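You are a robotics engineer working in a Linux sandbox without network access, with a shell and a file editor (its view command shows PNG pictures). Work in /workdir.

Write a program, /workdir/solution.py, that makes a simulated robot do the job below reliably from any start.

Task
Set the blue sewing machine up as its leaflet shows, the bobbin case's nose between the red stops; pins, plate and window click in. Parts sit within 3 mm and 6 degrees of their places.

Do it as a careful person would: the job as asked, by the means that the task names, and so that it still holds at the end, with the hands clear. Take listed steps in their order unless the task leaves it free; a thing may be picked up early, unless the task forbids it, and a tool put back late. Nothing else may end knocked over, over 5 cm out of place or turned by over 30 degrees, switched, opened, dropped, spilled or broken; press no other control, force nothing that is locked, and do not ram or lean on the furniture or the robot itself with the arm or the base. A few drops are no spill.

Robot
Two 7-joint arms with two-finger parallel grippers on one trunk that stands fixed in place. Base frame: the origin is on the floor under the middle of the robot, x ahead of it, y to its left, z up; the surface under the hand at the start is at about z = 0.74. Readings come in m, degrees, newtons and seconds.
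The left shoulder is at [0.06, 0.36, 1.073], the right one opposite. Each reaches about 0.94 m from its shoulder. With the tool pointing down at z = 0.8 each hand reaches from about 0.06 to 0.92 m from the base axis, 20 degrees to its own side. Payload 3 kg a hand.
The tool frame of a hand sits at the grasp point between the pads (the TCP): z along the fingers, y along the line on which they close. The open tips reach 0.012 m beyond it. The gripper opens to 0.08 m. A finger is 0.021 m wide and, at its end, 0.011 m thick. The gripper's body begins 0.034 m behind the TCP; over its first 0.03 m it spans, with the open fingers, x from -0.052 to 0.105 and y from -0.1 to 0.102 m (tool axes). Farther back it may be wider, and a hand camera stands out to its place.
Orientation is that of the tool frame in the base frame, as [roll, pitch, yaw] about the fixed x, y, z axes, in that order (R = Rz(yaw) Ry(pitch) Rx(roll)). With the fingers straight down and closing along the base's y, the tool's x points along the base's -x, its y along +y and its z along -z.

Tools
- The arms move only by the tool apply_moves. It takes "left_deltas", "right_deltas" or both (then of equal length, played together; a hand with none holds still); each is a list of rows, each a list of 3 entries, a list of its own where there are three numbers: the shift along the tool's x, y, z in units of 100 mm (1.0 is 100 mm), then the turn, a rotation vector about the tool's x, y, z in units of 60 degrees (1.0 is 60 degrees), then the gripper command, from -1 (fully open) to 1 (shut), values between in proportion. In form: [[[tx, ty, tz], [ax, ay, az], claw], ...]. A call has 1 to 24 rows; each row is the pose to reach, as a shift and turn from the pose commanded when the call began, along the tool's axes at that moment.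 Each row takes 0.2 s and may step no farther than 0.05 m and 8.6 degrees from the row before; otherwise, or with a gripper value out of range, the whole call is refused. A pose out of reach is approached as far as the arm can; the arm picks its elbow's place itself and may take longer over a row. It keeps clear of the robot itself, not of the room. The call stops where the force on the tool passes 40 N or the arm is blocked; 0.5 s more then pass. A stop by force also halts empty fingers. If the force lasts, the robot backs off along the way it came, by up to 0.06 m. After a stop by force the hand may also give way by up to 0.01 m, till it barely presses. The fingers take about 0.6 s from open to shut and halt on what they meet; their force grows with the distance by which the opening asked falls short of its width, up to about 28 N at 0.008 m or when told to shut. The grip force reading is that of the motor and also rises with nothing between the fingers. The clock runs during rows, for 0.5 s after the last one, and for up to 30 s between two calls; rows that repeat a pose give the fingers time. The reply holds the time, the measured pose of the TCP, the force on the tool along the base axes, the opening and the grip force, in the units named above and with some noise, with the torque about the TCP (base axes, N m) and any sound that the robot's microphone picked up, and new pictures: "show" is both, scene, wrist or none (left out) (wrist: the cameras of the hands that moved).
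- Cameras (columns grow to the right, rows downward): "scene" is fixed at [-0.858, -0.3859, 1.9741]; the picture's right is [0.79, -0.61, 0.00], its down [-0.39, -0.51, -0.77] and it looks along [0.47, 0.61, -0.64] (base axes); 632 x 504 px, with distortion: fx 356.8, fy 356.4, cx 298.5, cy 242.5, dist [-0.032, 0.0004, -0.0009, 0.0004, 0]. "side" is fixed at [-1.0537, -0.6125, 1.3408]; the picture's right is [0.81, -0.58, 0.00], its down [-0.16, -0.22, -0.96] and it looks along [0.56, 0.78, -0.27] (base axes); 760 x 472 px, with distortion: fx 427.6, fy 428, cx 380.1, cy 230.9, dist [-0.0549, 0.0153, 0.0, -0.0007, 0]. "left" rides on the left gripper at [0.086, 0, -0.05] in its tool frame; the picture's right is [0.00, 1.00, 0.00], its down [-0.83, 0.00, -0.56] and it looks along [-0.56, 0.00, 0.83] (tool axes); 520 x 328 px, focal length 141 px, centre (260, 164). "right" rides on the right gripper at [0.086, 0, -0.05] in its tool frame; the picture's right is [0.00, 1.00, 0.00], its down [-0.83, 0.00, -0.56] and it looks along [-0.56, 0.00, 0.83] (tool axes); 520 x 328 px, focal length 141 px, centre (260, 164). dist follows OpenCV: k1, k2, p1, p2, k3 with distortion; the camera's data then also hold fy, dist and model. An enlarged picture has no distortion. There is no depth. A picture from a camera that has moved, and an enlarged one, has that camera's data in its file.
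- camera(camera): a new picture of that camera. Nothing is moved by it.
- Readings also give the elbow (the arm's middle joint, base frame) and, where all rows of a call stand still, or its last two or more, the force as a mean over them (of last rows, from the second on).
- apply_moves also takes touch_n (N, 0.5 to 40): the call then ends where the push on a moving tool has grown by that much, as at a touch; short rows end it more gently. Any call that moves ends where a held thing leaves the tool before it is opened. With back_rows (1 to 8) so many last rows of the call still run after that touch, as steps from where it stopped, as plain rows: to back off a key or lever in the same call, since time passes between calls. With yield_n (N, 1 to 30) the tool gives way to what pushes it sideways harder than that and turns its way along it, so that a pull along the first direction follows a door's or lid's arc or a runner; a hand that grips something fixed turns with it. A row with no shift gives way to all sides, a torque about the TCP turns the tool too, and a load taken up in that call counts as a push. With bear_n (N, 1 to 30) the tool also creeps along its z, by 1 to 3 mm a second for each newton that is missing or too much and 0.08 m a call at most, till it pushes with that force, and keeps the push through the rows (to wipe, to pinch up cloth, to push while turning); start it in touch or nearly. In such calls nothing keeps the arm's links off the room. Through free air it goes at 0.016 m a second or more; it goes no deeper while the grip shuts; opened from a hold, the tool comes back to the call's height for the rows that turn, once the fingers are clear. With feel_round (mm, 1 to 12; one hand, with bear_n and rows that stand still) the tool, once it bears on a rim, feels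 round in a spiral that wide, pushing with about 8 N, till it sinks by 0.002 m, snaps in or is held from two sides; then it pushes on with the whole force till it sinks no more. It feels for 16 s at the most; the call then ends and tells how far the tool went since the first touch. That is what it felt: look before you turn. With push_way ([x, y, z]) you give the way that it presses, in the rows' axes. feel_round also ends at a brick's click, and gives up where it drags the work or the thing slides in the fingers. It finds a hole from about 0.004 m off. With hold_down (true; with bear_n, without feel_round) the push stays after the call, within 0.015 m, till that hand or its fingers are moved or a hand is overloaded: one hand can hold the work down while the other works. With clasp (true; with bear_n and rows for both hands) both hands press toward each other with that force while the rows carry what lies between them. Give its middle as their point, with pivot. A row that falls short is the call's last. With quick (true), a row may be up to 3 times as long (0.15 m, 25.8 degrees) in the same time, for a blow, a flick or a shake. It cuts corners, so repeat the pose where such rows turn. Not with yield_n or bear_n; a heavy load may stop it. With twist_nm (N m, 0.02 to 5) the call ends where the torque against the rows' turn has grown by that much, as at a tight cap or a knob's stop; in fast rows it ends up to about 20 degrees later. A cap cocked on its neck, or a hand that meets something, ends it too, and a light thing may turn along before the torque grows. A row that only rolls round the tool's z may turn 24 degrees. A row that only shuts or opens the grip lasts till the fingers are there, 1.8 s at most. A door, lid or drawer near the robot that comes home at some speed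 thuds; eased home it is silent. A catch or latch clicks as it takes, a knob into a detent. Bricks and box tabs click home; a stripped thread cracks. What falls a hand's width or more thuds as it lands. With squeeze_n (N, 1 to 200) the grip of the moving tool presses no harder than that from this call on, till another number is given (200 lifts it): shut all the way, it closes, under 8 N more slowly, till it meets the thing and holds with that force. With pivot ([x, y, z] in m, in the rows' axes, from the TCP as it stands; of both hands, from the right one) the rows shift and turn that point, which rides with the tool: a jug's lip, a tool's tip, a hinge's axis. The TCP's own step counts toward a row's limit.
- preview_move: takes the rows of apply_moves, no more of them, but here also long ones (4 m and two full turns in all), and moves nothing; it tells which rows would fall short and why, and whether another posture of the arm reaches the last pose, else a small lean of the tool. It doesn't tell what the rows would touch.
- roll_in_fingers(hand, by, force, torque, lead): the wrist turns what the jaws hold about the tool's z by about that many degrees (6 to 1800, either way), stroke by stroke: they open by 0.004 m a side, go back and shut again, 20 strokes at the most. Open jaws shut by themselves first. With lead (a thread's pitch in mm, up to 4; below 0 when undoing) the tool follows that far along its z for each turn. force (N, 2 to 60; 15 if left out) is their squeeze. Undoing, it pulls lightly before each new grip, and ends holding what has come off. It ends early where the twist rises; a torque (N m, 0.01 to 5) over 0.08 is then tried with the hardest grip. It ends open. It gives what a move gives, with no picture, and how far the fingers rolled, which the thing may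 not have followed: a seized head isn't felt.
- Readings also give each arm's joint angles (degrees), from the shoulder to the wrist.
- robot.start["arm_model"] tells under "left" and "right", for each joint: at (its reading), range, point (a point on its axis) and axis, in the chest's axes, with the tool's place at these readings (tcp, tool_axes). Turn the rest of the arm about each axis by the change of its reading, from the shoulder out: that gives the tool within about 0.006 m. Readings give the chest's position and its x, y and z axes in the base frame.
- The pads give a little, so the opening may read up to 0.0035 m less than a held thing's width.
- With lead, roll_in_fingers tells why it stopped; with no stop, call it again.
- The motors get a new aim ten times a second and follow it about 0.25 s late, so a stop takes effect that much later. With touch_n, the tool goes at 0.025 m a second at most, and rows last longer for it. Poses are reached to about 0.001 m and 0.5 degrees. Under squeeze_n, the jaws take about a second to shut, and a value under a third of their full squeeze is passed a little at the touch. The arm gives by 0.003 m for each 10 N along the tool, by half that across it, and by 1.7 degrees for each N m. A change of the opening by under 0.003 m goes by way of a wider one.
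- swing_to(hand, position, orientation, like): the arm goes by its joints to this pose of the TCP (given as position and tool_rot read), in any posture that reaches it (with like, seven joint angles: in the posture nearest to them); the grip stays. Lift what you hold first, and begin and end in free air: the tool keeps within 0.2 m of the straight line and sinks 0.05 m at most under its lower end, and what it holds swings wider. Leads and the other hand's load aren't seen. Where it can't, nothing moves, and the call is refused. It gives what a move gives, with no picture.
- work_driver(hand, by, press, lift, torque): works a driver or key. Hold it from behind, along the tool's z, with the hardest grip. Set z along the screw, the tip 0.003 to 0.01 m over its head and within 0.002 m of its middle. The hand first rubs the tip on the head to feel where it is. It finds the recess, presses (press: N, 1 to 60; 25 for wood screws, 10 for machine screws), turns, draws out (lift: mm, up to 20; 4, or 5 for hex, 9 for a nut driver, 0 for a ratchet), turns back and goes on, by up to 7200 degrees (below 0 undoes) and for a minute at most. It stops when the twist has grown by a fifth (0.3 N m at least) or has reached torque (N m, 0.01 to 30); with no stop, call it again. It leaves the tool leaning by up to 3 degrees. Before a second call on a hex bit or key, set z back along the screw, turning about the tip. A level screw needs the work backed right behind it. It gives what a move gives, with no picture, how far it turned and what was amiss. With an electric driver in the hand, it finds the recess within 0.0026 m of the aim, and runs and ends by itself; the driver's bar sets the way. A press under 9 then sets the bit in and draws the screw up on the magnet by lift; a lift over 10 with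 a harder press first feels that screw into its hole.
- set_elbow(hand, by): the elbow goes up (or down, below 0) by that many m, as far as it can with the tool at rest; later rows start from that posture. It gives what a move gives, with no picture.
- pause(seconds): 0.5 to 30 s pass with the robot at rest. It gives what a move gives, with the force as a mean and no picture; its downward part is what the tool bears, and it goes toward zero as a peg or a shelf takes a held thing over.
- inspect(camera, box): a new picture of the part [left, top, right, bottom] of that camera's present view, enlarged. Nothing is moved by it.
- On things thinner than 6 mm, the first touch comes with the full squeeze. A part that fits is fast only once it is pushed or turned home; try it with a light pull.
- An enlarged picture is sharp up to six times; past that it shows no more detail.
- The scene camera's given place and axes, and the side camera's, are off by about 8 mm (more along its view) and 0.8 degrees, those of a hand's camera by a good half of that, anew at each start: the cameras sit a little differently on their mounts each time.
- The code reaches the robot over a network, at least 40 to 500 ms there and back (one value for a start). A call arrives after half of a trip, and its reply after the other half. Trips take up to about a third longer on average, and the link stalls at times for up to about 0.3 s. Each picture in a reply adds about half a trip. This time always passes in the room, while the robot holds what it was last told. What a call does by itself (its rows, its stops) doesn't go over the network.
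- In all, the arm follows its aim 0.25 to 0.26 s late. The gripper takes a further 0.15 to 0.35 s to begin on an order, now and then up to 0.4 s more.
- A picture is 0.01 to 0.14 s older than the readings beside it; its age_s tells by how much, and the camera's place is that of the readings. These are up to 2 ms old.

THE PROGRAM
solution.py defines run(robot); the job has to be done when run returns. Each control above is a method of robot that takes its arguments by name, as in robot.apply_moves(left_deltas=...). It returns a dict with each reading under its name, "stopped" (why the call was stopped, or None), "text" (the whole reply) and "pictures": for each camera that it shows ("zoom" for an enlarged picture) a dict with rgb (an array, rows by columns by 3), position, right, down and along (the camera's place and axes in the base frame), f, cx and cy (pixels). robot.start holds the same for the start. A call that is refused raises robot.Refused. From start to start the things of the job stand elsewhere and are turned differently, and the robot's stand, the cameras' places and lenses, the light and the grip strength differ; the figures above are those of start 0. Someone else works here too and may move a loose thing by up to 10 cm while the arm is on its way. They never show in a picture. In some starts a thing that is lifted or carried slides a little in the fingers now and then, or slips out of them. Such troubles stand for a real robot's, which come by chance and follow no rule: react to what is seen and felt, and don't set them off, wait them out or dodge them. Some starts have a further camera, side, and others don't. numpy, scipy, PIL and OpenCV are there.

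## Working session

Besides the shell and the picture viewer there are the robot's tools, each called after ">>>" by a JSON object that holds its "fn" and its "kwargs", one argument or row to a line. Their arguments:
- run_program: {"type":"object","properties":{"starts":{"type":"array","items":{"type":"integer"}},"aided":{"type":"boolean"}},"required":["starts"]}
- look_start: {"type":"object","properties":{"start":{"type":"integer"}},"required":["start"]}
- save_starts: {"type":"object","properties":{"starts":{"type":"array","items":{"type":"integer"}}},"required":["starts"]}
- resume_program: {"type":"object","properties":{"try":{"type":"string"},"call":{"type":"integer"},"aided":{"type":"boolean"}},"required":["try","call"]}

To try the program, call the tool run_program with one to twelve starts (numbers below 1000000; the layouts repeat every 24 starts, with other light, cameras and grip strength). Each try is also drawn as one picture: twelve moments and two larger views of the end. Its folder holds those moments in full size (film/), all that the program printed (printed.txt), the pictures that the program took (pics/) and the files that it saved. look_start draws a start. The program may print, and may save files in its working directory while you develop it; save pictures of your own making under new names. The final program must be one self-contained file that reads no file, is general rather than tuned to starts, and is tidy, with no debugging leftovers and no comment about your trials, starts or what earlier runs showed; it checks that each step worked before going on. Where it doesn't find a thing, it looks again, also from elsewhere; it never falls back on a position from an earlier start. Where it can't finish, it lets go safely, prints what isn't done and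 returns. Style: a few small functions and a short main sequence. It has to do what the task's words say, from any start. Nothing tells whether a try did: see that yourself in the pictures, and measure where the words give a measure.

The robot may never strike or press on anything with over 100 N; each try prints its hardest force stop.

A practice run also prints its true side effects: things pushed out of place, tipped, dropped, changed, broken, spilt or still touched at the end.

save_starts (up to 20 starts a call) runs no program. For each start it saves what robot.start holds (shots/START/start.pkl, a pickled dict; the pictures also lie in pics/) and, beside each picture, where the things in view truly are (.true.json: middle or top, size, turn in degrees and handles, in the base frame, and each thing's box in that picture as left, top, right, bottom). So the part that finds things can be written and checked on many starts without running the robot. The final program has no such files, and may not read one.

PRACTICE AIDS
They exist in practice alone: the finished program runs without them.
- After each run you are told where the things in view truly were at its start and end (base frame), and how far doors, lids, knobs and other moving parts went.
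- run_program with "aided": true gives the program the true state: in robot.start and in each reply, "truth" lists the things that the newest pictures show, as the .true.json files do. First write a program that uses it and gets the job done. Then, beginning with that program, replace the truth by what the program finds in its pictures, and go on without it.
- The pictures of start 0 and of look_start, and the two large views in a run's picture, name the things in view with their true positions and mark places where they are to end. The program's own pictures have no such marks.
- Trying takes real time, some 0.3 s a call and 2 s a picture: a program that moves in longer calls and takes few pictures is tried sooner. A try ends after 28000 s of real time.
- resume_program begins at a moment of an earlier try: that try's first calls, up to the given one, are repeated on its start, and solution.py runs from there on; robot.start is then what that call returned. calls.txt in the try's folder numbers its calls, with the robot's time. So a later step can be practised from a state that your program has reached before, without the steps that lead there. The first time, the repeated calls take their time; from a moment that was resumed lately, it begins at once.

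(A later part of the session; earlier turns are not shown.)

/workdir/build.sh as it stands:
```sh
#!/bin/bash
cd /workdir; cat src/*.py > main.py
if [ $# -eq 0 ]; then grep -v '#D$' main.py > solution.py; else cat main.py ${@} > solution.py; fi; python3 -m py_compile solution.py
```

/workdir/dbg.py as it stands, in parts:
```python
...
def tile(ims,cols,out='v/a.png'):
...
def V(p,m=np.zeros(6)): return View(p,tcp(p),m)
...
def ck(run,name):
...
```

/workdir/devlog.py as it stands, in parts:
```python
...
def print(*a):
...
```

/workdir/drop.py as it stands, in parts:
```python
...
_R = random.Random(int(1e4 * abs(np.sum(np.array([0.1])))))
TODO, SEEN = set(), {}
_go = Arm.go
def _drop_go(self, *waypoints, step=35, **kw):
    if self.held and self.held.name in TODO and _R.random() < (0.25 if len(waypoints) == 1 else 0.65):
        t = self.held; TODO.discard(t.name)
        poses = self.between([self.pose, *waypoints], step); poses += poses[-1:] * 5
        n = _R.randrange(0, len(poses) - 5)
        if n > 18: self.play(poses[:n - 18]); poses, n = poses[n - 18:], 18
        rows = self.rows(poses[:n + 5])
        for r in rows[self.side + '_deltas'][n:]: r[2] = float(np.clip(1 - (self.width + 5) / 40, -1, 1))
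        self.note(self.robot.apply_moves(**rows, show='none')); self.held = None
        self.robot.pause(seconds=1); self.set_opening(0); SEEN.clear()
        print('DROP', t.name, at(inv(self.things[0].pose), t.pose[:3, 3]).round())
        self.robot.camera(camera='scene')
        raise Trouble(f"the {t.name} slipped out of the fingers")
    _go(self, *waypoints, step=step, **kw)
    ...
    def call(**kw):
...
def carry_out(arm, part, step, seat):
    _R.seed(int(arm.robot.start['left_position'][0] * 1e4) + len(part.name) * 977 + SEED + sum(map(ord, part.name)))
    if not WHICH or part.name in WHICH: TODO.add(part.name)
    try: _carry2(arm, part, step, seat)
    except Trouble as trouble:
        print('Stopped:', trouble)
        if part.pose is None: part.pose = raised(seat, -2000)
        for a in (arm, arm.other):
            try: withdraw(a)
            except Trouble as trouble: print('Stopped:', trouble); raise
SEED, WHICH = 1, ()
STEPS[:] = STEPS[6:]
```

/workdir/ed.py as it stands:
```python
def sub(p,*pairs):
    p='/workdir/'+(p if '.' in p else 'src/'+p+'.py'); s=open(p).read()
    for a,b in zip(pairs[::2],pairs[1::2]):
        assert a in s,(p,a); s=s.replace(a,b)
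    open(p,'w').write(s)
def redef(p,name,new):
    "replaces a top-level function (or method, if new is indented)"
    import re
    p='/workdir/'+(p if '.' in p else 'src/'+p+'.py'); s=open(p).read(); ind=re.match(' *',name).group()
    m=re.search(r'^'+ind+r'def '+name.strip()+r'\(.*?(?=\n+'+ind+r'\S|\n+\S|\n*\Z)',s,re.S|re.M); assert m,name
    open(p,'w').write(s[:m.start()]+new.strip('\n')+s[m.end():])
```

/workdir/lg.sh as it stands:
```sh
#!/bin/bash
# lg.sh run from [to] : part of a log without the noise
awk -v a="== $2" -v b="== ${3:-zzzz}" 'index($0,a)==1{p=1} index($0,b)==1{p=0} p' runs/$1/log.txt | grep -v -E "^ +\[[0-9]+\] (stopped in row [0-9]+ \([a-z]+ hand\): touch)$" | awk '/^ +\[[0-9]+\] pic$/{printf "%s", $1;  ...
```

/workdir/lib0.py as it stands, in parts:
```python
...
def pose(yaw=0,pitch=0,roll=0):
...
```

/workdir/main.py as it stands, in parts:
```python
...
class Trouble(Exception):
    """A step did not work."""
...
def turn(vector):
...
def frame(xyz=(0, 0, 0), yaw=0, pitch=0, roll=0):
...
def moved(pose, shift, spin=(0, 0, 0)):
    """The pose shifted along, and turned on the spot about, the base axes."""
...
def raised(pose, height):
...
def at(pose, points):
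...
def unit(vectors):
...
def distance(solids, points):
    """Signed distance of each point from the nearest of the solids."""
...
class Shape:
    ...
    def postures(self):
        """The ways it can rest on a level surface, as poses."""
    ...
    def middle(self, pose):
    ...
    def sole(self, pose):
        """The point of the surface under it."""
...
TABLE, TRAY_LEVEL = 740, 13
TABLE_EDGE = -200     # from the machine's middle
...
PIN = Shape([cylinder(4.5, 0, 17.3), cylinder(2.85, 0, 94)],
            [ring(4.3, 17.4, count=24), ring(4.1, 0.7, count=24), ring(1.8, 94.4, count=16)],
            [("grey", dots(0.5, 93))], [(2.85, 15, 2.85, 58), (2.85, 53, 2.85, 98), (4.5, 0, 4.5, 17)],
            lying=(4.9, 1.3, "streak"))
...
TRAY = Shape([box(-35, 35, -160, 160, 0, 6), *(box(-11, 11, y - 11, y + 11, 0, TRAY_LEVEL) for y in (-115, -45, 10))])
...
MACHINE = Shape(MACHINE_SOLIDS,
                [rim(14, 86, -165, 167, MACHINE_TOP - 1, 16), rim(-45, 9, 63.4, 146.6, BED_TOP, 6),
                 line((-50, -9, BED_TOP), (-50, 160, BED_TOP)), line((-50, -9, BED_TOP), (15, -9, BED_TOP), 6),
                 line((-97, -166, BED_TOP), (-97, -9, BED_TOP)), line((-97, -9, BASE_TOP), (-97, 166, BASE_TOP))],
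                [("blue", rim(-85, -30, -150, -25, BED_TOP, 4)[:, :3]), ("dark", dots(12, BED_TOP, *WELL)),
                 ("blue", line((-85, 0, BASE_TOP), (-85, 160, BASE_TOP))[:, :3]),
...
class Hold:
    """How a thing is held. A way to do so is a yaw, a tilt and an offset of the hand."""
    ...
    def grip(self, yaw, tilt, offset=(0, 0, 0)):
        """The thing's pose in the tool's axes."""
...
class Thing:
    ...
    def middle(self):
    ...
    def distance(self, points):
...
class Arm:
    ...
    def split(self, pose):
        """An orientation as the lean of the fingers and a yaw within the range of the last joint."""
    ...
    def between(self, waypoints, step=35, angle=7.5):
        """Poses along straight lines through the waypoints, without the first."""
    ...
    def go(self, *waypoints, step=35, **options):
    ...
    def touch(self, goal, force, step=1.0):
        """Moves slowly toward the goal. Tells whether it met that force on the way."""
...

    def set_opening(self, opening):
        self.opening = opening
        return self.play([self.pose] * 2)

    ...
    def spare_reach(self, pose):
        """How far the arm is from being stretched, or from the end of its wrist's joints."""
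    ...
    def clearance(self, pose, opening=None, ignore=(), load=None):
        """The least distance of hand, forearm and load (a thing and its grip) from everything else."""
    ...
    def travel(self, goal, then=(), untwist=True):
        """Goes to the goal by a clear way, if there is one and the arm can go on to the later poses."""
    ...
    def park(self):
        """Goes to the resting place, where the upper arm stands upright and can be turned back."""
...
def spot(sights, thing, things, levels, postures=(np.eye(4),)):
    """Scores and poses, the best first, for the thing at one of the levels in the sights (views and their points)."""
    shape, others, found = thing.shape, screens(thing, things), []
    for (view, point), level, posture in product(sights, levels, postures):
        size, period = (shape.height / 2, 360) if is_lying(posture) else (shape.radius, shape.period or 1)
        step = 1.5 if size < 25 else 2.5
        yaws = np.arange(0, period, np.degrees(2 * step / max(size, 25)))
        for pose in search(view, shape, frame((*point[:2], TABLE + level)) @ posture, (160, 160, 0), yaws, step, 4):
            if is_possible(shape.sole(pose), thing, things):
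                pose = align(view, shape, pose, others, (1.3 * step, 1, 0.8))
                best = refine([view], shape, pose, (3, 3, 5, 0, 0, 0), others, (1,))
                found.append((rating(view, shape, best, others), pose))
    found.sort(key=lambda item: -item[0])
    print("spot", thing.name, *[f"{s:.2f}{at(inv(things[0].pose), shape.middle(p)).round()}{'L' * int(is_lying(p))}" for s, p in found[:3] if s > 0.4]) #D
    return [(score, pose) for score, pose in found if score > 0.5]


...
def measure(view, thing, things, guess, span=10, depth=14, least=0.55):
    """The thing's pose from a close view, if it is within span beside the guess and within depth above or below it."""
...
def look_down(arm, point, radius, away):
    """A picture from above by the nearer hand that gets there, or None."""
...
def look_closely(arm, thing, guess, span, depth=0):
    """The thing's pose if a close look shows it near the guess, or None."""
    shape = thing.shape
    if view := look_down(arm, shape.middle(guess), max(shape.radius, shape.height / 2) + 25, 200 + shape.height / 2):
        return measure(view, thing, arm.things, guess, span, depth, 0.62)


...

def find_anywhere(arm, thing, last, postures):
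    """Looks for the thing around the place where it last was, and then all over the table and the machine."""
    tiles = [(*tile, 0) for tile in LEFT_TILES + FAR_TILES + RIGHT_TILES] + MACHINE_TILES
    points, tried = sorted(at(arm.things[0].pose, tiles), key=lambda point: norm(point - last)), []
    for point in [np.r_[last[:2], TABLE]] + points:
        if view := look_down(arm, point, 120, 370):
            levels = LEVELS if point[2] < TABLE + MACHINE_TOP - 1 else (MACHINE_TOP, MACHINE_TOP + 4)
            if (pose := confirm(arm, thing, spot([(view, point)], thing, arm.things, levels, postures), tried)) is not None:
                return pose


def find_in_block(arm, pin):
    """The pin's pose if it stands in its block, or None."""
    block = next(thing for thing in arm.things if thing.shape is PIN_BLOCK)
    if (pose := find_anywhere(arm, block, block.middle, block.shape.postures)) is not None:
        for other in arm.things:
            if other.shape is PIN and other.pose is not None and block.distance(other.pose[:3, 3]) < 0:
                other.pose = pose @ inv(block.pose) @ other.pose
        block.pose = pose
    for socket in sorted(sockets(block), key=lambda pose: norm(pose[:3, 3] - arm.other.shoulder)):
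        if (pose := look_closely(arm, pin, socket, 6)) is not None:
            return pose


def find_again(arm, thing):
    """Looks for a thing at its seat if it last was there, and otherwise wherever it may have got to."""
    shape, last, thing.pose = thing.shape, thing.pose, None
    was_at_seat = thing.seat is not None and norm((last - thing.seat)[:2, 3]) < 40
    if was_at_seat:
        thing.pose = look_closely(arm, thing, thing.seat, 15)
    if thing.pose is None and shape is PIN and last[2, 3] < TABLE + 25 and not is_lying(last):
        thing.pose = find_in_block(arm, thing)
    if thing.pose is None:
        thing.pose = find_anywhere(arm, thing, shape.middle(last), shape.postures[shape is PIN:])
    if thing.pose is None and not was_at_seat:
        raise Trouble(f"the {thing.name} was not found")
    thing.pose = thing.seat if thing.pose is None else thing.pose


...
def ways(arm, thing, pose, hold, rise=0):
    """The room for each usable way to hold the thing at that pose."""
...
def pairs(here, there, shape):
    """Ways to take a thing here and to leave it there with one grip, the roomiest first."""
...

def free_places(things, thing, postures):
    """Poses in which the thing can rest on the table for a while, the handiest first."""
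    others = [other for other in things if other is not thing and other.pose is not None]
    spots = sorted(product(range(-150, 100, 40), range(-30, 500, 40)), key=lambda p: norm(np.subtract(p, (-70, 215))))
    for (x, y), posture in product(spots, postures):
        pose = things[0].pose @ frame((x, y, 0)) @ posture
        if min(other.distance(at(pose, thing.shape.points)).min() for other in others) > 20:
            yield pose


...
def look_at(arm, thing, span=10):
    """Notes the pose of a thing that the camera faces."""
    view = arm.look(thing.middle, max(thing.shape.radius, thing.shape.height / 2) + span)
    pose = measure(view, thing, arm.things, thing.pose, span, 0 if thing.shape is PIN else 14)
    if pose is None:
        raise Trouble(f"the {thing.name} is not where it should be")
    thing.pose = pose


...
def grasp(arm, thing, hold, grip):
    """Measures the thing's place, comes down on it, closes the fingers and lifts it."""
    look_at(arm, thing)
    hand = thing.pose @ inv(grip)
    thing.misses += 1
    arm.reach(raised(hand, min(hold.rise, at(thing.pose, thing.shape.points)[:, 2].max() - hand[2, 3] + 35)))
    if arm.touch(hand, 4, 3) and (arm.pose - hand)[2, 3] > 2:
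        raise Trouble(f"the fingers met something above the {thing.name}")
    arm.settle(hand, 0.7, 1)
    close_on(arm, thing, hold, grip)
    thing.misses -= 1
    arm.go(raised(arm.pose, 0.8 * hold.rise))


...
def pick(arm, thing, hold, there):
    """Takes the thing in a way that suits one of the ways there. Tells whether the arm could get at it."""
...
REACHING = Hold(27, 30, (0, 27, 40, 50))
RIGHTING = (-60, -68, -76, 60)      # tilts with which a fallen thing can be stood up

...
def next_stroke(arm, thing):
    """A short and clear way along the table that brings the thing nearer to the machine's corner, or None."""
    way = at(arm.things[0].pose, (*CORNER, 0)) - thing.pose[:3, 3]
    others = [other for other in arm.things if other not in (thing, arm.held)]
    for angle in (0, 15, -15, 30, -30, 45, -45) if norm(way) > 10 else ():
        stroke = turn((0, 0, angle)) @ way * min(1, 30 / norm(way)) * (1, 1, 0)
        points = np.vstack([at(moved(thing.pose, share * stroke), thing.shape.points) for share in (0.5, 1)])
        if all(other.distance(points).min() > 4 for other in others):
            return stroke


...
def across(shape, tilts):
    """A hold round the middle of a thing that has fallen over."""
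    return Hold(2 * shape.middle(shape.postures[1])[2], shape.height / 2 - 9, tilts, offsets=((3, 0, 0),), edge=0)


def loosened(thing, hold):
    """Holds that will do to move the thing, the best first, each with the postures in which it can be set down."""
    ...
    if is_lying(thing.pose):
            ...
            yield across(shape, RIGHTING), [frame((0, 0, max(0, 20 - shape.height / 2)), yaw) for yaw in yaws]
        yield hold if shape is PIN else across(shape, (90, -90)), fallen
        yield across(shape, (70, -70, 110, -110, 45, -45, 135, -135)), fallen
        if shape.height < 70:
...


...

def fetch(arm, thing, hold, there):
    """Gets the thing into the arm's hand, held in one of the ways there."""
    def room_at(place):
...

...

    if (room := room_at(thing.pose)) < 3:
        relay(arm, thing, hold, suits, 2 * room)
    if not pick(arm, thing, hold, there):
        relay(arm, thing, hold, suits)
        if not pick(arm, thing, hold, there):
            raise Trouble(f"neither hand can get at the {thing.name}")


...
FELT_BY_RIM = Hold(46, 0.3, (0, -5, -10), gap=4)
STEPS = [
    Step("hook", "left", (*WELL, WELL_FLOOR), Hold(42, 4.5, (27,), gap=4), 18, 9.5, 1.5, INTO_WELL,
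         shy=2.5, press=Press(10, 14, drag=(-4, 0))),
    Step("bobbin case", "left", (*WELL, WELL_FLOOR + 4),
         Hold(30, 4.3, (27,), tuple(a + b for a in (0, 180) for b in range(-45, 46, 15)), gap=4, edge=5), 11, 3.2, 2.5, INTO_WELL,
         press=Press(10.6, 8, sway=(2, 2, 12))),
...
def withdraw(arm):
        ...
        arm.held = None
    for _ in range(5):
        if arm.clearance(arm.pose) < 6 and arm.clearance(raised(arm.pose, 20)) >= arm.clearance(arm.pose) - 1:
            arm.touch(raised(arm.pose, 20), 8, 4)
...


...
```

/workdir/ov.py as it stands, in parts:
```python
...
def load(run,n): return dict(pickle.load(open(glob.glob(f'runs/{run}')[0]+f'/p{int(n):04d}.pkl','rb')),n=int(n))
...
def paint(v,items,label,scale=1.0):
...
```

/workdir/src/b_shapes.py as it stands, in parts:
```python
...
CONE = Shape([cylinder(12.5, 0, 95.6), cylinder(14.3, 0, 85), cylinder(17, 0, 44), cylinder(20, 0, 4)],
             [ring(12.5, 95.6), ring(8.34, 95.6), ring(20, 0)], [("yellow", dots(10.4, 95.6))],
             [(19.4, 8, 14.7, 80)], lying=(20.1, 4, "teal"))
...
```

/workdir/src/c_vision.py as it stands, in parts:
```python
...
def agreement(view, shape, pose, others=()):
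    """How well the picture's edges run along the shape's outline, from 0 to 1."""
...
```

```bash
cd /workdir && cat > e8.py <<'E'
from ed import *
redef('f_handle','free_places','''
def gap_around(things, thing, pose):
    """How far the thing would be from all others at that pose."""
    points = at(pose, thing.shape.points)
    return min(other.distance(points).min() for other in things if other is not thing and other.pose is not None)


def free_places(things, thing, postures):
    """Poses in which the thing can rest on the table for a while, the handiest first."""
    spots = sorted(product(range(-150, 100, 40), range(-30, 500, 40)), key=lambda p: norm(np.subtract(p, (-70, 215))))
    places = (things[0].pose @ frame((*spot, 0)) @ posture for spot, posture in product(spots, postures))
    return (place for place in places if gap_around(things, thing, place) > 20)
''')
sub('f_handle','''        points = np.vstack([at(moved(thing.pose, share * stroke), thing.shape.points) for share in (0.5, 1)])
        if all(other.distance(points).min() > 4 for other in others):
''','''        if all(gap_around(others, thing, moved(thing.pose, share * stroke)) > 4 for share in (0.5, 1)):
''','''    others = [other for other in arm.things if other not in (thing, arm.held)]
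    for angle''','''    others = [other for other in arm.things if other is not arm.held]
    for angle''',
'''        yield hold if shape is PIN else across(shape, (90, -90)), fallen
''','''        yield across(shape, (90, -90)), fallen
''',
'''    return Hold(2 * shape.middle(shape.postures[1])[2], shape.height / 2 - 9, tilts, offsets=((3, 0, 0),), edge=0)
''','''    width = 6 if shape is PIN else 2 * shape.middle(shape.postures[1])[2]
    offsets = tuple((3, 0, along) for along in ((0, -18, 18, 34) if shape is PIN else (0,)))
    return Hold(width, shape.height / 2 - 9, tilts, offsets=offsets, gap=min(width / 2, 5), edge=0)
''',
'def fetch(arm, thing, hold, there):','''def slides(things, thing):
    """Ways along which the thing can slide without running into anything, those that end most in the open first."""
    def gap(stroke):
        return gap_around(things, thing, moved(thing.pose, stroke))

    def openness(stroke):
        x = at(inv(things[0].pose), thing.middle + stroke)[0] - TABLE_EDGE
        return min(gap(stroke), 25, x - 50) + min(things[0].distance(thing.middle + stroke + (0, 0, 150)), 110) / 5

    least = min(gap(0), 3) - 2
    strokes = [turn((0, 0, angle)) @ (length, 0, 0) for length in (45, 75) for angle in range(0, 360, 20)]
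    clear = [stroke for stroke in strokes if all(gap(stroke * k / 6) > least for k in range(1, 7))]
    return sorted(clear, key=lambda stroke: norm(stroke) / 10 - openness(stroke))


def drag_out(arm, thing):
    """Puts the shut fingers on a low thing that they can't get round, and drags it into the open."""
    top = np.r_[thing.middle[:2], at(thing.pose, thing.shape.points)[:, 2].max()]
    is_low = top[2] - thing.shape.sole(thing.pose)[2] < 45 and top[2] < TABLE + 120
    for stroke, helper in product(slides(arm.things, thing)[:8] if is_low else (), (arm, arm.other)):
        start = frame(top - 3 * unit(stroke))
        here, there = (ways(helper, thing, moved(start, shift), POKE) for shift in (0, stroke))
        for way, _ in pairs(here, there, MACHINE)[:1]:
            hand, helper.opening = start @ inv(POKE.grip(*way)), 0
            helper.other.park()
            if helper.travel(raised(hand, 12), [hand, moved(hand, stroke)]):
                print("  drag", helper.side, stroke, way, here[way], there[way]) #D
                helper.touch(raised(hand, -15), 2, 3)
                helper.drag(stroke)
                thing.pose, thing.misses = moved(thing.pose, stroke), 0
                return find_again(arm, thing)


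def fetch(arm, thing, hold, there):''',
'''    if (room := room_at(thing.pose)) < 3:
''','''    if thing.misses > 1:
        drag_out(arm, thing)
    if (room := room_at(thing.pose)) < 3:
''','''        if not pick(arm, thing, hold, there):
            raise Trouble(f"neither hand can get at the {thing.name}")''','''        if not pick(arm, thing, hold, there):
            thing.misses += 2
            raise Trouble(f"neither hand can get at the {thing.name}")''',
'RIGHTING = (','POKE = Hold(0, 0, (10, -10, 27, -27, 40, -40, 50, -50), gap=0, edge=10.5, rise=15)\nRIGHTING = (',
'''    look_at(arm, thing)
    hand = thing.pose @ inv(grip)
    thing.misses += 1
''','''    thing.misses += 1
    look_at(arm, thing)
    hand = thing.pose @ inv(grip)
''','    thing.misses -= 1\n','    thing.misses = 0\n')
sub('d_arm','''    def set_opening(''','''    def drag(self, shift):
        """Goes by the shift while bearing down lightly, and lifts off."""
        poses = self.between([self.pose, moved(self.pose, shift)], max(4, norm(shift) / 20))
        self.play(poses, bear_n=3, push_way=(-self.pose[2, :3]).tolist())
        self.go(raised(self.pose, 25))

    def set_opening(''')
sub('e_find','''    for point in [np.r_[last[:2], TABLE]] + points:''','''    for point in [(last[0] + shift, last[1], TABLE) for shift in (0, 110, -70)] + points:''',
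 '''        if view := look_down(arm, point, 120, 370):''','''        if view := look_down(arm, np.array(point), 120, 370):''',
 'shape.postures[shape is PIN:])','shape.postures)',
 'span, depth, 0.62)','span, depth, 0.5 if shape is PIN else 0.62)',
 'if score > 0.5]','if score > (0.42 if shape is PIN else 0.5)]')
sub('e_find','def find_anywhere(arm, thing, last, postures):','def find_anywhere(arm, thing, last):','levels, postures), tried)','levels, thing.shape.postures), tried)',', block.shape.postures))','))','shape.middle(last), shape.postures)','shape.middle(last))')
sub('f_handle','''span, 0 if thing.shape is PIN else 14)''','''span, *((0, 0.45) if thing.shape is PIN else ()))''')
sub('h_main','for _ in range(5):\n        try:','for _ in range(7):\n        try:')
E
python3 e8.py; ./build.sh devlog.py; cat > t75.py <<'E'
from dbg import *
import time
class Bot:
    def preview_move(s,**k): return {'text':''}
def play(self,poses,**o): self.pose=poses[-1]
Arm.play=play; Arm.park=lambda s:None
import main; main.find_again=lambda *a:None
for run,c,name in (('056_start0','leftfelt','left pin'),('056_start2','leftfelt','left pin'),('056_start3','leftfelt','left pin'),('055_start112','end','spool'),('056_start3','spool','right felt')):
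    L,R,T=ck(run,c); pin=T[name]; L.robot=R.robot=Bot(); T['tray'].shape=TRAY
    M=inv(T['machine'].pose); t=time.time()
    print(run, at(M,pin.middle).round(), pin.pose[:3,2].round(2))
    for k in 0,1:
      for hold,_ in loosened(pin,FELT_BY_RIM):
        print('  ',hold.tilts[:2],[[(k,float(round(v,1))) for k,v in sorted(ways(arm,pin,pin.pose,hold).items(),key=lambda i:-i[1])[:1]] for arm in (L,R)])
      if not k: drag_out(R,pin)
    print(round(time.time()-t))
E
python3 t75.py
```

```text
056_start0 [ -9. 281.   4.] [-0.15  0.99 -0.02]
   (90, -90) [[], []]
   (70, -70) [[], []]
  drag right [-34.47  28.93   0.  ] (0, 10, (0, 0, 0)) 3.9044673664727725 12.0
   (90, -90) [[((180, -90, (3, 0, 0)), 11.4)], [((0, 90, (3, 0, 0)), 12.0)]]
   (70, -70) [[], []]
7
056_start2 [ 23. 291.  12.] [-0.89  0.45 -0.02]
   (90, -90) [[((345, 90, (3, 0, 34)), 3.9)], [((345, 90, (3, 0, 34)), 3.9)]]
   (70, -70) [[((0, 70, (3, 0, 34)), 2.6)], [((0, 70, (3, 0, 34)), 2.6)]]
  drag right [-42.29 -15.39   0.  ] (90, -10, (0, 0, 0)) 5.112155813246915 10.376932571633883
   (90, -90) [[((180, -90, (3, 0, 18)), 11.4)], [((0, 90, (3, 0, 18)), 12.0)]]
   (70, -70) [[((180, -70, (3, 0, 18)), 11.4)], [((0, 70, (3, 0, 18)), 12.0)]]
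11
056_start3 [-59. 375.   4.] [-0.31  0.95 -0.02]
   (90, -90) [[], []]
   (70, -70) [[], []]
  drag right [ 22.5  -38.97   0.  ] (300, -27, (0, 0, 0)) 0.9758524860000017 0.9758524860000017
   (90, -90) [[((180, -90, (3, 0, -18)), 0.4)], [((0, 90, (3, 0, -18)), 0.4)]]
   (70, -70) [[], []]
6
055_start112 [ 62. 217.  14.] [-1.    0.05  0.  ]
   (-60, -68) [[], []]
   (90, -90) [[], []]
   (70, -70) [[], []]
   (0,) [[], []]
  drag right [-34.47  28.93   0.  ] (105, -50, (0, 0, 0)) 2.0672388646750335 1.5747339061432475
   (-60, -68) [[], []]
   (90, -90) [[], []]
   (70, -70) [[], []]
   (0,) [[((300, 0, (0, 4, 0)), 1.2)], [((300, 0, (0, 4, 0)), 5.7)]]
4
056_start3 [-25. 311.   7.] [0. 0. 1.]
   (0, -5) [[((180, -10, (0, 0, 0)), 4.3)], [((180, -10, (0, 0, 0)), 4.3)]]
  drag right [-34.47 -28.93   0.  ] (345, 10, (0, 0, 0)) 6.800732328164145 12.0
   (0, -5) [[((300, 0, (0, 0, 0)), 11.9)], [((120, 0, (0, 0, 0)), 11.9)]]
4
```

```bash
cd /workdir && cat > e8.py <<'E'
from ed import *
sub('f_handle','''        for way, _ in pairs(here, there, MACHINE)[:1]:
''','''        if way := max(here.keys() & there.keys(), key=lambda way: min(here[way], there[way]), default=None):
''')
sub('drop.py','TODO, SEEN = set(), {}','TODO, SEEN = [], {}','TODO.discard(t.name)','TODO.remove(t.name)',
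 "    if not WHICH or part.name in WHICH: TODO.add(part.name)","    TODO[:] = [part.name] * WHICH.get(part.name.split()[-1], 0)",
 "SEED, WHICH = 1, ()\nSTEPS[:] = STEPS[6:]","SEED, WHICH = 2, dict(pin=2, felt=1, spool=1, cone=1)")
E
python3 e8.py; ./build.sh devlog.py d1.py drop.py
```

```text
(no output)
```

>>> {"fn": "run_program", "kwargs": {
  "starts": [5,7,9],
  "aided": true
}}

```text
start 5: the program ran to its end; ended at 2065 s after 918 calls; force stops 0; side effects: none; picture: runs/057_start5/film.png
truly, at the start (base frame, m): rotary hook middle [0.632, -0.016, 0.746], turned 17.0 degrees; bobbin case middle [0.61, 0.12, 0.746], turned -162.0 degrees; wound bobbin middle [0.589, 0.199, 0.746], turned -102.0 degrees; bare bobbin middle [0.646, 0.26, 0.746], turned -23.0 degrees; flat-bed attachment middle [0.859, 0.255, 0.766], turned 102.0 degrees; spool felt middle [0.734, 0.174, 0.755], turned -94.0 degrees; spool felt middle [0.729, 0.104, 0.755], turned -94.0 degrees; sewing cone middle [0.59, 0.255, 0.788], turned 138.0 degrees; thread spool middle [0.699, -0.013, 0.768], turned 175.0 degrees; spool holder middle [0.561, -0.132, 0.746], turned 45.0 degrees; hook plate middle [0.744, 0.308, 0.755], turned -94.0 degrees; bobbin window middle [0.738, 0.229, 0.758], turned -94.0 degrees; spool pin middle [0.836, 0.052, 0.793], turned -85.0 degrees; spool pin middle [0.841, -0.002, 0.793], turned -85.0 degrees; blue sewing machine stitch dial middle [0.715, -0.362, 0.875], turned to 0.0 degrees (shut 0.0, open 240.0); blue sewing machine middle [0.708, -0.25, 0.869], turned -90.0 degrees
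truly, at the end (base frame, m): rotary hook middle [0.691, -0.145, 0.793], turned 16.0 degrees; bobbin case middle [0.696, -0.145, 0.797], turned -90.0 degrees; wound bobbin middle [0.691, -0.145, 0.8], turned -155.0 degrees; flat-bed attachment middle [0.635, -0.175, 0.786], turned -90.0 degrees; spool felt middle [0.761, -0.23, 0.982], turned -37.0 degrees; spool felt middle [0.759, -0.311, 0.982], turned 168.0 degrees; sewing cone middle [0.628, 0.238, 0.762], turned 7.0 degrees; thread spool middle [0.76, -0.311, 1.012], turned 146.0 degrees; spool holder middle [0.76, -0.309, 1.046], turned 0.0 degrees; hook plate middle [0.69, -0.145, 0.81], turned -90.0 degrees; bobbin window middle [0.69, -0.145, 0.815], turned -90.0 degrees; spool pin middle [0.624, 0.249, 0.744], turned -61.0 degrees; spool pin middle [0.84, -0.003, 0.793], turned -85.0 degrees; blue sewing machine handwheel middle [0.758, -0.424, 0.925], turned to -0.0 degrees (shut 0.0, open 360.0); blue sewing machine stitch dial middle [0.715, -0.362, 0.875], turned to 0.0 degrees (shut 0.0, open 240.0); blue sewing machine middle [0.708, -0.25, 0.869], turned -90.0 degrees
truly, parts that move: blue sewing machine stitch dial turns from 0 (shut) to 240 (open) degrees: 0 at the start, 0 to 0 on the way, 0 at the end; blue sewing machine handwheel turns from 0 (shut) to 360 (open) degrees: 0 at the start, 0 to 0 on the way, -0 at the end
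Stopped: the right pin could not be fitted
Stopped: the left pin could not be fitted
Stopped: the cone could not be fitted
Stopped: the bare bobbin was not found

start 7: the program ran to its end; ended at 1870 s after 923 calls; force stops 0; side effects: none; picture: runs/057_start7/film.png
truly, at the start (base frame, m): rotary hook middle [0.619, 0.075, 0.746], turned -106.0 degrees; bobbin case middle [0.58, 0.174, 0.746], turned -53.0 degrees; wound bobbin middle [0.658, 0.214, 0.746], turned -91.0 degrees; bare bobbin middle [0.647, 0.332, 0.746], turned -119.0 degrees; flat-bed attachment middle [0.843, 0.316, 0.766], turned 101.0 degrees; spool felt middle [0.732, 0.185, 0.755], turned -95.0 degrees; spool felt middle [0.726, 0.116, 0.755], turned -95.0 degrees; sewing cone middle [0.569, 0.238, 0.788], turned 171.0 degrees; thread spool middle [0.758, 0.005, 0.768], turned 24.0 degrees; spool holder middle [0.619, 0.001, 0.746], turned -89.0 degrees; hook plate middle [0.744, 0.32, 0.755], turned -95.0 degrees; bobbin window middle [0.737, 0.24, 0.758], turned -95.0 degrees; spool pin middle [0.851, 0.166, 0.793], turned -113.0 degrees; spool pin middle [0.829, 0.115, 0.793], turned -113.0 degrees; blue sewing machine stitch dial middle [0.715, -0.312, 0.875], turned to 0.0 degrees (shut 0.0, open 240.0); blue sewing machine middle [0.708, -0.2, 0.869], turned -90.0 degrees
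truly, at the end (base frame, m): rotary hook middle [0.69, -0.095, 0.793], turned -106.0 degrees; bobbin case middle [0.696, -0.095, 0.797], turned -91.0 degrees; wound bobbin middle [0.69, -0.096, 0.8], turned 89.0 degrees; bare bobbin middle [0.701, -0.263, 0.818], turned 10.0 degrees; flat-bed attachment middle [0.636, -0.125, 0.786], turned -90.0 degrees; spool felt middle [0.761, -0.18, 0.982], turned -135.0 degrees; spool felt middle [0.76, -0.26, 0.982], turned 136.0 degrees; sewing cone middle [0.598, 0.051, 0.756], turned -88.0 degrees; thread spool middle [0.76, -0.259, 1.012], turned 39.0 degrees; spool holder middle [0.76, -0.259, 1.046], turned -100.0 degrees; hook plate middle [0.69, -0.095, 0.81], turned -90.0 degrees; bobbin window middle [0.69, -0.095, 0.815], turned -90.0 degrees; spool pin middle [0.76, -0.18, 1.01], turned 164.0 degrees; spool pin middle [0.76, -0.259, 1.01], turned 0.0 degrees; blue sewing machine handwheel middle [0.758, -0.374, 0.925], turned to -0.0 degrees (shut 0.0, open 360.0); blue sewing machine stitch dial middle [0.715, -0.312, 0.875], turned to 0.0 degrees (shut 0.0, open 240.0)
truly, parts that move: blue sewing machine stitch dial turns from 0 (shut) to 240 (open) degrees: 0 at the start, 0 to 0 on the way, 0 at the end; blue sewing machine handwheel turns from 0 (shut) to 360 (open) degrees: 0 at the start, 0 to 0 on the way, -0 at the end
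Stopped: the cone could not be fitted
Stopped: the bare bobbin could not be fitted

start 9: the program ran to its end; ended at 1668 s after 812 calls; force stops 0; side effects: none; picture: runs/057_start9/film.png
truly, at the start (base frame, m): rotary hook middle [0.567, 0.079, 0.746], turned 98.0 degrees; bobbin case middle [0.563, 0.139, 0.746], turned -74.0 degrees; wound bobbin middle [0.564, 0.216, 0.746], turned -118.0 degrees; bare bobbin middle [0.54, 0.259, 0.746], turned 64.0 degrees; flat-bed attachment middle [0.8, 0.276, 0.766], turned 64.0 degrees; spool felt middle [0.687, 0.153, 0.755], turned -91.0 degrees; spool felt middle [0.686, 0.083, 0.755], turned -91.0 degrees; sewing cone middle [0.631, 0.413, 0.788], turned -14.0 degrees; thread spool middle [0.502, -0.03, 0.768], turned 7.0 degrees; spool holder middle [0.595, 0.015, 0.746], turned 150.0 degrees; hook plate middle [0.689, 0.288, 0.755], turned -91.0 degrees; bobbin window middle [0.688, 0.208, 0.758], turned -91.0 degrees; spool pin middle [0.809, 0.136, 0.793], turned -71.0 degrees; spool pin middle [0.828, 0.084, 0.793], turned -71.0 degrees; blue sewing machine stitch dial middle [0.665, -0.312, 0.875], turned to 0.0 degrees (shut 0.0, open 240.0); blue sewing machine handwheel middle [0.708, -0.374, 0.925], turned to 0.0 degrees (shut 0.0, open 360.0)
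truly, at the end (base frame, m): rotary hook middle [0.64, -0.095, 0.793], turned -151.0 degrees; bobbin case middle [0.647, -0.095, 0.797], turned -91.0 degrees; wound bobbin middle [0.642, -0.094, 0.8], turned -21.0 degrees; bare bobbin middle [0.697, -0.328, 0.989], turned 157.0 degrees; flat-bed attachment middle [0.585, -0.124, 0.786], turned 90.0 degrees; spool felt middle [0.709, -0.181, 0.982], turned 6.0 degrees; spool felt middle [0.71, -0.26, 0.982], turned -156.0 degrees; sewing cone middle [0.71, -0.181, 1.032], turned 99.0 degrees; thread spool middle [0.71, -0.262, 1.012], turned 8.0 degrees; spool holder middle [0.71, -0.261, 1.046], turned -106.0 degrees; hook plate middle [0.64, -0.095, 0.81], turned -90.0 degrees; bobbin window middle [0.64, -0.095, 0.815], turned -90.0 degrees; spool pin middle [0.536, -0.023, 0.744], turned -47.0 degrees; spool pin middle [0.828, 0.084, 0.793], turned -71.0 degrees; blue sewing machine handwheel middle [0.708, -0.374, 0.925], turned to -0.0 degrees (shut 0.0, open 360.0); blue sewing machine stitch dial middle [0.665, -0.312, 0.875], turned to 0.0 degrees (shut 0.0, open 240.0)
truly, parts that move: blue sewing machine stitch dial turns from 0 (shut) to 240 (open) degrees: 0 at the start, 0 to 0 on the way, 0 at the end; blue sewing machine handwheel turns from 0 (shut) to 360 (open) degrees: 0 at the start, 0 to 0 on the way, -0 at the end
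Stopped: the right pin could not be fitted
Stopped: the left pin could not be fitted
```

```bash
cd /workdir && ./sm.sh 057 | grep -E "^(--|clear|hook|bbin|nd bob|plate|window|ttach|push)" | cut -c1-330; cat > dr.sh <<'E'
#!/bin/bash
for d in runs/$1*; do echo "-- $d"; grep -E "^(DROP|FOUND|Stopped|Trying|Traceback|  drag|  put down|== )" $d/log.txt | grep -v slipped | sed -E 's/^== (.*): call.*/\n[\1]/; s/Trying again: /!/; s/\.0//g; s/np.float64//g; s/FOUND [a-z ]+/F/; s/ the (left |right |wound |bare |bobbin |spool )?[a-z]+\.$//; s/  put down.*/PUT/; s/  drag (.)[a-z]+ (\[[^]]*\]).*/DRAG\1\2/; s/^DROP [a-z ]+/DROP/; s/, \(\[[-0-9]+, [-0-9]+, (2[0-9][0-9]|53)\], 0\)//g; s/, /,/g; s/ +/ /g; s/neither hand can get at/noget/; s/TRUE /T/' | awk '/^$/{printf "\n"; next} {printf "%s ", $0}' | grep -E "DROP|!" | cut -c1-${W:-900}; done
E
./dr.sh 057
```

```text
-- 057_start5
clear      60 
hook       60 m(-0.4,0.1,0;0;0.87) h(0.3>0.5;1.9,0.1,-0.5) L(-2.9,0.9,10) L(-0.2,0.4,10.5) P(-0.1) 
bbin case  87 m(-0.4,0.5,0;-0.5;0.94) h(0.5>0.7;-0.6,0.2,-1.8) PUT m(0.6,-0.1,0;-1.5;0.9) h(0.7>0.7;0,0,0) L(-0,-0.9,5.4) L(-2.6,0.9,2.3) L(0.2,0.3,2.6) P(0) m(0.4,0.5,0;-1;0.69) 
nd bobbin 136 m(-0.7,0.7,0;0;0.87) h(0.4>0.4;0,0,0) L(1,-0.6,4.5) L(0.7,-0.2,5.4) P(-0.2) 
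plate     163 m(-1.2,0.8,0;0;0.97) h(0.4>0.4;0,0,0) L(0.3,0,5.5) SNAP P(-0.6) 
window    189 m(-0.2,-0.1,0;1;0.97) h(0.9>0.9;0,0,0) PUT m(-0.7,1,0;0;0.92) h(0.5>0.5;0,0,0) L(0.6,-0.3,1.4) SNAP P(0) 
ttachment 234 m(1.6,0.3,0;-0.1;0.74) h(0.5>0.6;-0.1,-0.9,-1.3) L(0.9,-0.4,5.1) P(0) 
push      263 
-- 057_start7
clear      61 
hook       61 m(-0.1,1,0;0;0.89) h(0.1>0.4;0.4,0.3,0.8) L(-3.1,-0.2,10.3) L(0.5,0.6,11.9) P(0) 
bbin case  89 m(-0.3,0.1,0;0;0.93) h(0.4>0.4;0,0,0) L(0.1,0.2,2.7) P(0.1) m(-0.5,0.6,0;-1.5;0.69) 
nd bobbin 116 m(0.2,0.5,0;0;0.82) h(0.3>0.3;0,0,0) L(-0.1,-0.5,4.9) P(0) 
plate     143 m(0.2,-0.3,0;-0.4;0.95) h(0.5>0.5;0,0,0) L(-1,-0.5,5.3) L(1,0,5.4) SNAP P(-0.6) 
window    170 m(-0,0.5,0;-1.5;0.91) h(0.2>0.2;0,0,0) L(-0.2,0.2,2.3) SNAP 
ttachment 192 m(2.3,1,0;0.1;0.73) h(0.6>0.6;0,0,0) L(0.4,-0.6,6.8) P(0.1) 
push      221 
-- 057_start9
clear      60 
hook       60 m(0.5,0.2,0;-0;0.87) h(0.3>0.5;0,0.1,0.5) L(-2,-0.6,9.3) L(0.3,-0.1,9.5) P(0) 
bbin case  84 m(0.1,-0.5,0;1;0.93) h(0.5>0.5;0,0,0) L(0.2,-1,5.5) L(-3.1,-1,2.4) L(0.2,0.2,2.6) P(0) m(0.9,0.5,0;0.5;0.65) 
nd bobbin 116 m(0.3,-0.2,0;-0;0.88) h(0.3>0.3;0,0,0) L(0.1,-0.9,8) L(-5.1,0.6,4.4) P(-0.1) 
plate     144 m(-0.4,-0.4,0;-0.1;0.97) h(0.5>0.5;0,0,0) L(-0.2,-0.1,4.6) SNAP P(-0.7) 
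window    171 m(0.8,-0.6,0;0;0.93) h(0>0;0,0,0) L(0.1,-0.2,2.4) SNAP 
ttachment 192 m(1.5,-1.5,0;0;0.73) h(0.1>0.6;0.8,-3.7,-3.1) L(0.7,-0,7) P(0.1) 
push      220 
-- runs/057_start5
[right pin] DROP[-34. 251. 262.] F([5,166,22],91) T[([-78,492,4],91)] !noget F([-44,101,56],91) T[([-78,492,4],91)] !noget F([-44,104,58],91) T[([-78,492,4],91)] !noget F([-46,93,66],91) T[([-78,492,4],91)] !noget F([-46,101,65],91) T[([-78,492,4],91)] !noget F([-45,101,60],91) T[([-78,492,4],91)] !noget F([-43,92,52],91) T[([-78,492,4],91)] Stopped: the right pin could not be fitted 
[left pin] DROP[132. 247. 47.] F([-16,172,50],91) T[([-78,492,4],91)] !noget F([-38,122,33],91) T[([-78,492,4],91)] !noget F([-46,103,63],91) T[([-78,492,4],91)] !noget F([-43,116,53],91) T[([-78,492,4],91)] !noget F([-45,83,62],91) T[([-78,492,4],91)] !noget F([-45,100,62],91) T[([-78,492,4],91)] !noget F([-43,117,54],91) T[([-78,492,4],91)] Stopped: the left pin could not be fitted 
[left felt] DROP[-72. 251. 25.] F([-65,263,2],0) T[([-65,262,2],0),([21,354,15],0)] 
[right felt] DROP[-30. 171. 253.] F([-47,224,2],0) T[([53,20,242],0),([-48,224,2],0)] PUT 
[spool] DROP[-11. 236. 40.] F([-9,237,28],0) T[([-10,237,28],0)] 
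[cone] DROP[-117. 503. 39.] F([-97,480,17],94) T[([-96,471,22],101)] !the cone is not where it should be. F([-97,480,17],94) T[([-96,471,22],101)] !the cone is not where it should be. F([-97,480,17],94) T[([-96,471,22],101)] DRAGr[-22.5 38.97 0. ] F([-106,518,17],94) T[([-106,510,22],86)] !the cone is not where it should be. F([-106,518,17],94) T[([-106,510,22],86)] !the cone is not where it should be. F([-106,518,17],94) T[([-106,510,22],86)] DRAGr[ -7.81 -44.32 0. ] F([-79,488,17],94) T[([-80,488,22],101)] !the cone is not where it should be. F([-79,488,17],94) T[([-80,488,22],101)] !the cone is not where it should be. F([-78,488,17],94) T[([-80,488,22],101)] Stopped: the cone could not be fitted 
[bare bobbin] !noget FNone T[([-68,526,6],0)] Stopped: the bare bobbin was not found 
[spool holder] !the spool holder is not where it should be. F([52,-61,307],0) T[([52,-61,306],0)] 
-- runs/057_start7
[right pin] DROP[-44. 378. 107.] F([-21,372,47],0) T[([144,366,53],0),([-19,372,47],0)] DROP[-20. 372. 40.] F([-18,371,47],0) T[([144,366,53],0),([-18,370,47],0)] 
[left pin] DROP[ 54. 19. 260.] F([72,44,244],91) T[([72,44,243],92)] DROP[ 26. 55. 287.] F([71,44,244],91) T[([72,44,243],92),([52,-61,269],1)] PUT 
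[left felt] DROP[-70. 290. 25.] F([-63,299,2],0) T[([-62,299,2],0),([19,316,15],0)] 
[right felt] DROP[ 19. 315. 53.] F([21,317,15],0) T[([52,20,242],0),([21,316,15],0)] 
[spool] DROP[ 50. 205. 41.] F([46,204,28],0) T[([46,204,28],0)] PUT 
[cone] DROP[ 53. 20. 335.] F([59,15,292],0) T[([59,14,292],2)] F([-144,-27,17],94) T[([-141,-35,16],94)] !noget F([-143,-26,17],94) T[([-141,-35,16],94)] DRAGr[ 7.81 44.32 0. ] F([-135,7,17],94) T[([-134,8,16],94)] !noget F([-136,17,17],94) T[([-134,8,16],94)] DRAGr[ 7.81 44.32 0. ] F([-129,58,17],94) T[([-127,49,16],94)] !noget F([-129,58,17],94) T[([-127,49,16],94)] DRAGr[-7.81 44.32 0. ] F([-133,92,17],94) T[([-134,92,16],94)] !noget F([-131,90,5],94) T[([-134,92,16],94)] DRAGr[-7.81 44.32 0. ] F([-151,106,17],94) T[([-148,98,16],94)] PUT !the fingers met something above F([-109,252,17],94) T[([-109,252,16],94)] Stopped: the cone could not be fitted 
[bare bobbin] PUT F([-7,-63,78],0) T[([-7,-63,78],0)] !noget F([-7,-63,78],0) T[([-7,-63,78],0)] !noget F([-7,-63,78],0) T[([-7,-63,78],0)] !noget F([-7,-63,78],0) T[([-7,-63,78],0)] !noget F([-7,-63,78],0) T[([-7,-63,78],0)] !noget F([-7,-63,78],0) T[([-7,-63,78],0)] !noget F([-7,-63,78],0) T[([-7,-63,78],0)] Stopped: the bare bobbin could not be fitted 
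-- runs/057_start9
[right pin] DROP[ 22. 14. 262.] F([-32,127,76],91) T[([-32,127,76],91)] !noget F([-32,127,76],91) T[([-32,127,76],91)] DRAGr[-70.48 25.65 0. ] F([-122,177,4],91) T[([-32,127,76],91),([-122,178,4],91)] !noget F([-122,177,4],91) T[([-32,127,76],91),([-122,178,4],91)] !noget F([-121,176,4],91) T[([-32,127,76],91),([-122,178,4],91)] !noget F([-122,176,4],91) T[([-32,127,76],91),([-122,178,4],91)] !noget F([-121,177,4],91) T[([-32,127,76],91),([-122,178,4],91)] !noget F([-122,177,4],91) T[([-32,127,76],91),([-122,178,4],91)] Stopped: the right pin could not be fitted 
[left pin] DROP[169. 284. 46.] F([236,249,4],91) T[([-122,178,4],91)] !noget F([-46,115,62],91) T[([-122,178,4],91)] !noget F([-45,93,63],91) T[([-122,178,4],91)] !noget F([-45,90,58],91) T[([-122,178,4],91)] !noget F([-46,99,63],91) T[([-122,178,4],91)] !noget F([-46,115,64],91) T[([-122,178,4],91)] !noget F([-38,108,31],91) T[([-122,178,4],91)] Stopped: the left pin could not be fitted 
[left felt] DROP[ 44. 112. 303.] F([41,147,242],0) T[([41,147,242],0),([29,283,15],0)] 
[right felt] DROP[ 30. 282. 52.] F([29,284,15],0) T[([50,19,242],0),([30,283,15],0)] F([31,281,15],0) T[([50,19,242],0),([31,281,15],0)] 
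[spool] DROP[-155. 172. 41.] F([-156,172,28],0) T[([-156,172,28],0)] 
[cone] PUT DROP[-110. 252. 40.] F([-109,251,48],0) T[([-109,251,48],0)] 
```

```bash
cd /workdir && cat > t75.py <<'E'
from dbg import *
import time
def why(arm,h,op,th):
    g={t.name:round(float(arm.clearance(h,op,[x for x in arm.things if x is not t])),1) for t in arm.things if t is not th and t.pose is not None}
    return round(arm.spare_reach(h)),sorted(g.items(),key=lambda i:i[1])[:1]
for run,c,name in (('057_start9','leftpin','right pin'),('057_start7','spoolholder','bare bobbin')):
    L,R,T=ck(run,c); th=T[name]
    M=inv(T['machine'].pose); t=time.time()
    print(run, at(M,th.middle).round(), th.pose[:3,2].round(2), th.misses)
    S=slides(L.things,th); print(len(S),[s[:2].round().tolist() for s in S[:8]])
    top = np.r_[th.middle[:2], at(th.pose, th.shape.points)[:, 2].max()]
    for arm in L,R:
        w=ways(arm,th,frame(top),POKE); print(arm.side,len(w),[(k[:2],float(round(v,1))) for k,v in sorted(w.items(),key=lambda i:-i[1])[:3]])
    for yaw in (0,30,330):
      print(yaw,[(tilt,why(R,frame(top)@inv(POKE.grip(yaw,tilt)),0,th)) for tilt in (27,40,50,60)])
E
python3 t75.py; W=150 ./lg.sh 057_start7 cone "bare bobbin" | tail -12; grep -E "^spot right pin|measure right pin" runs/057_start5/log.txt | head -12 | cut -c1-150;  grep -E "^spot right pin|measure right pin" runs/057_start9/log.txt | head -5 | cut -c1-150; grep -E "^spot left pin|measure left pin" runs/057_start9/log.txt | head -8 | cut -c1-150
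```

```text
057_start9 [-122.  177.    4.] [ 0.73  0.69 -0.02] 10
3 [[-23.0, -39.0], [-34.0, -29.0], [-38.0, -65.0]]
left 0 []
right 1 [((90, -50), 0.9)]
0 [(27, (75, [('spool', -6.4)])), (40, (25, [('spool', -7.8)])), (50, (-12, [('machine', -25.5)])), (60, (-48, [('machine', -44.4)]))]
30 [(27, (50, [('attachment', -15.3)])), (40, (-11, [('spool', -12.0)])), (50, (-55, [('machine', -25.5)])), (60, (-78, [('machine', -44.4)]))]
330 [(27, (80, [('spool', -8.1)])), (40, (73, [('spool', -11.0)])), (50, (67, [('machine', -25.5)])), (60, (62, [('machine', -44.4)]))]
057_start7 [ -7. -63.  78.] [0. 0. 1.] 12
24 [[-75.0, 0.0], [-70.0, -26.0], [-70.0, 26.0], [-45.0, 0.0], [-57.0, -48.0], [-42.0, -15.0], [-57.0, 48.0], [-42.0, 15.0]]
left 0 []
right 0 []
0 [(27, (95, [('machine', -21.5)])), (40, (34, [('machine', -7.7)])), (50, (-12, [('machine', 1.7)])), (60, (-51, [('machine', -3.7)]))]
30 [(27, (103, [('machine', -42.0)])), (40, (45, [('machine', -37.6)])), (50, (2, [('machine', -26.2)])), (60, (-37, [('machine', -19.8)]))]
330 [(27, (123, [('machine', -24.7)])), (40, (75, [('machine', -6.5)])), (50, (36, [('attachment', -6.5)])), (60, (-3, [('machine', -9.6)]))]
  right way (195, -90, (3, 0, 0)) 0.6 (165, -90, (3, 0, 0)) 11.4
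[728]  measure cone [0.27 0.81 0.  ] -0.0 0.64
  width 33.6
[737]  held 33.6 agree 0.38 0.84 shift 0 [ 8.72 -0.38 -2.8 ] [-0.24 -0.87  0.  ]
  put down [-0.2  -0.58 -1.84]
  right way (165, -76, (3, 0, 0)) 7.1 (135, -76, (3, 0, 0)) 10.4
[744]  measure cone [-1.71  1.2  -8.69] 0.0 0.55
Trying again: the fingers met something above the cone.
[754]spot cone 0.80[-109.  251.   17.]L 0.61[-119.  252.   17.]L 0.55[-99. 253.  17.]L
[757]  measure cone [0.49 1.17 0.  ] 0.0 0.75
FOUND cone ([-109.0, 252.0, 17.0], 94) TRUE [([-109.0, 252.0, 16.0], 94)]
Stopped: the cone could not be fitted
  measure right pin [-0.57 -0.41  0.  ] -0.0 0.8
spot right pin 0.49[  4. 165.  22.]L 0.47[-28. 165.  22.]L
  measure right pin [95.36 -0.55  0.  ] 0.0 0.59
spot right pin 0.62[-48.  94.  76.]L 0.45[ -9. 166.  47.] 0.44[-51. 163.  22.]L
  measure right pin [  4.11 101.21 -19.83] 0.0 0.53
spot right pin 0.59[-47.  92.  76.]L 0.53[-47. 109.  76.]L
  measure right pin [  2.65 106.21 -18.12] 0.0 0.54
spot right pin 0.58[-48.  78.  76.]L 0.55[-48.  89.  76.]L 0.43[-48. 109.  76.]L
  measure right pin 9 9 9 9 0.5
  measure right pin [ 1.16  4.23 -9.7 ] 0.0 0.52
spot right pin 0.44[-51.  93.  76.]L
  measure right pin [  5.08 101.82 -10.94] 0.0 0.56
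  measure right pin [-1.25 -0.58  0.  ] -0.0 0.8
spot right pin
spot right pin
spot right pin
spot right pin 0.80[-33. 127.  76.]L 0.58[-41. 113.  76.]L 0.50[-23. 143.  76.]L
  measure left pin [-1.31 -0.73  0.  ] -0.0 0.81
spot left pin 0.40[232. 325.   4.]L
spot left pin 0.54[438. 426.   4.]L
  measure left pin 9 9 9 9 0.5
spot left pin
spot left pin 0.47[249. 338.  47.]
  measure left pin 9 9 9 9 0.5
spot left pin
```

```bash
cd /workdir && cat > t73.py <<'E'
from ov import *
ims=[]
L,R,T=ck('057_start7','barebobbin'); true=T['cone'].pose
for n in (728,744,757):
    p=load('057_start7',n); v=V(p,p['mount']); g=p['things']['cone'] if n<750 else true
    if n==744: g=true
    m=measure(v,T['cone'],L.things,g)
    print(n,[round(f(v,CONE,g,[]),2) for f in (agreement,rating)], [round(agreement(v,CONE,g@frame((0,0,d))),2) for d in range(-12,13,2)])
    ims.append(paint(v,[(CONE,g,[])]+[(CONE,m,[])]*(m is not None),str(n),1.3))
tile(ims,3)
E
python3 t73.py
```

```text
  measure cone [0.27 0.81 0.  ] -0.0 0.64
728 [np.float64(0.45), np.float64(0.42)] [np.float64(0.19), np.float64(0.22), np.float64(0.25), np.float64(0.29), np.float64(0.31), np.float64(0.42), np.float64(0.45), np.float64(0.26), np.float64(0.32), np.float64(0.3), np.float64(0.34), np.float64(0.33), np.float64(0.27)]
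  measure cone [-3.03 -1.95 -8.95] -0.0 0.56
744 [np.float64(0.46), np.float64(0.41)] [np.float64(0.29), np.float64(0.43), np.float64(0.3), np.float64(0.29), np.float64(0.42), np.float64(0.38), np.float64(0.46), np.float64(0.35), np.float64(0.35), np.float64(0.33), np.float64(0.27), np.float64(0.18), np.float64(0.11)]
  measure cone [ 0.02 -1.44  0.  ] -0.0 0.77
757 [np.float64(0.83), np.float64(0.75)] [np.float64(0.5), np.float64(0.59), np.float64(0.58), np.float64(0.51), np.float64(0.62), np.float64(0.67), np.float64(0.83), np.float64(0.55), np.float64(0.67), np.float64(0.47), np.float64(0.49), np.float64(0.47), np.float64(0.45)]
```

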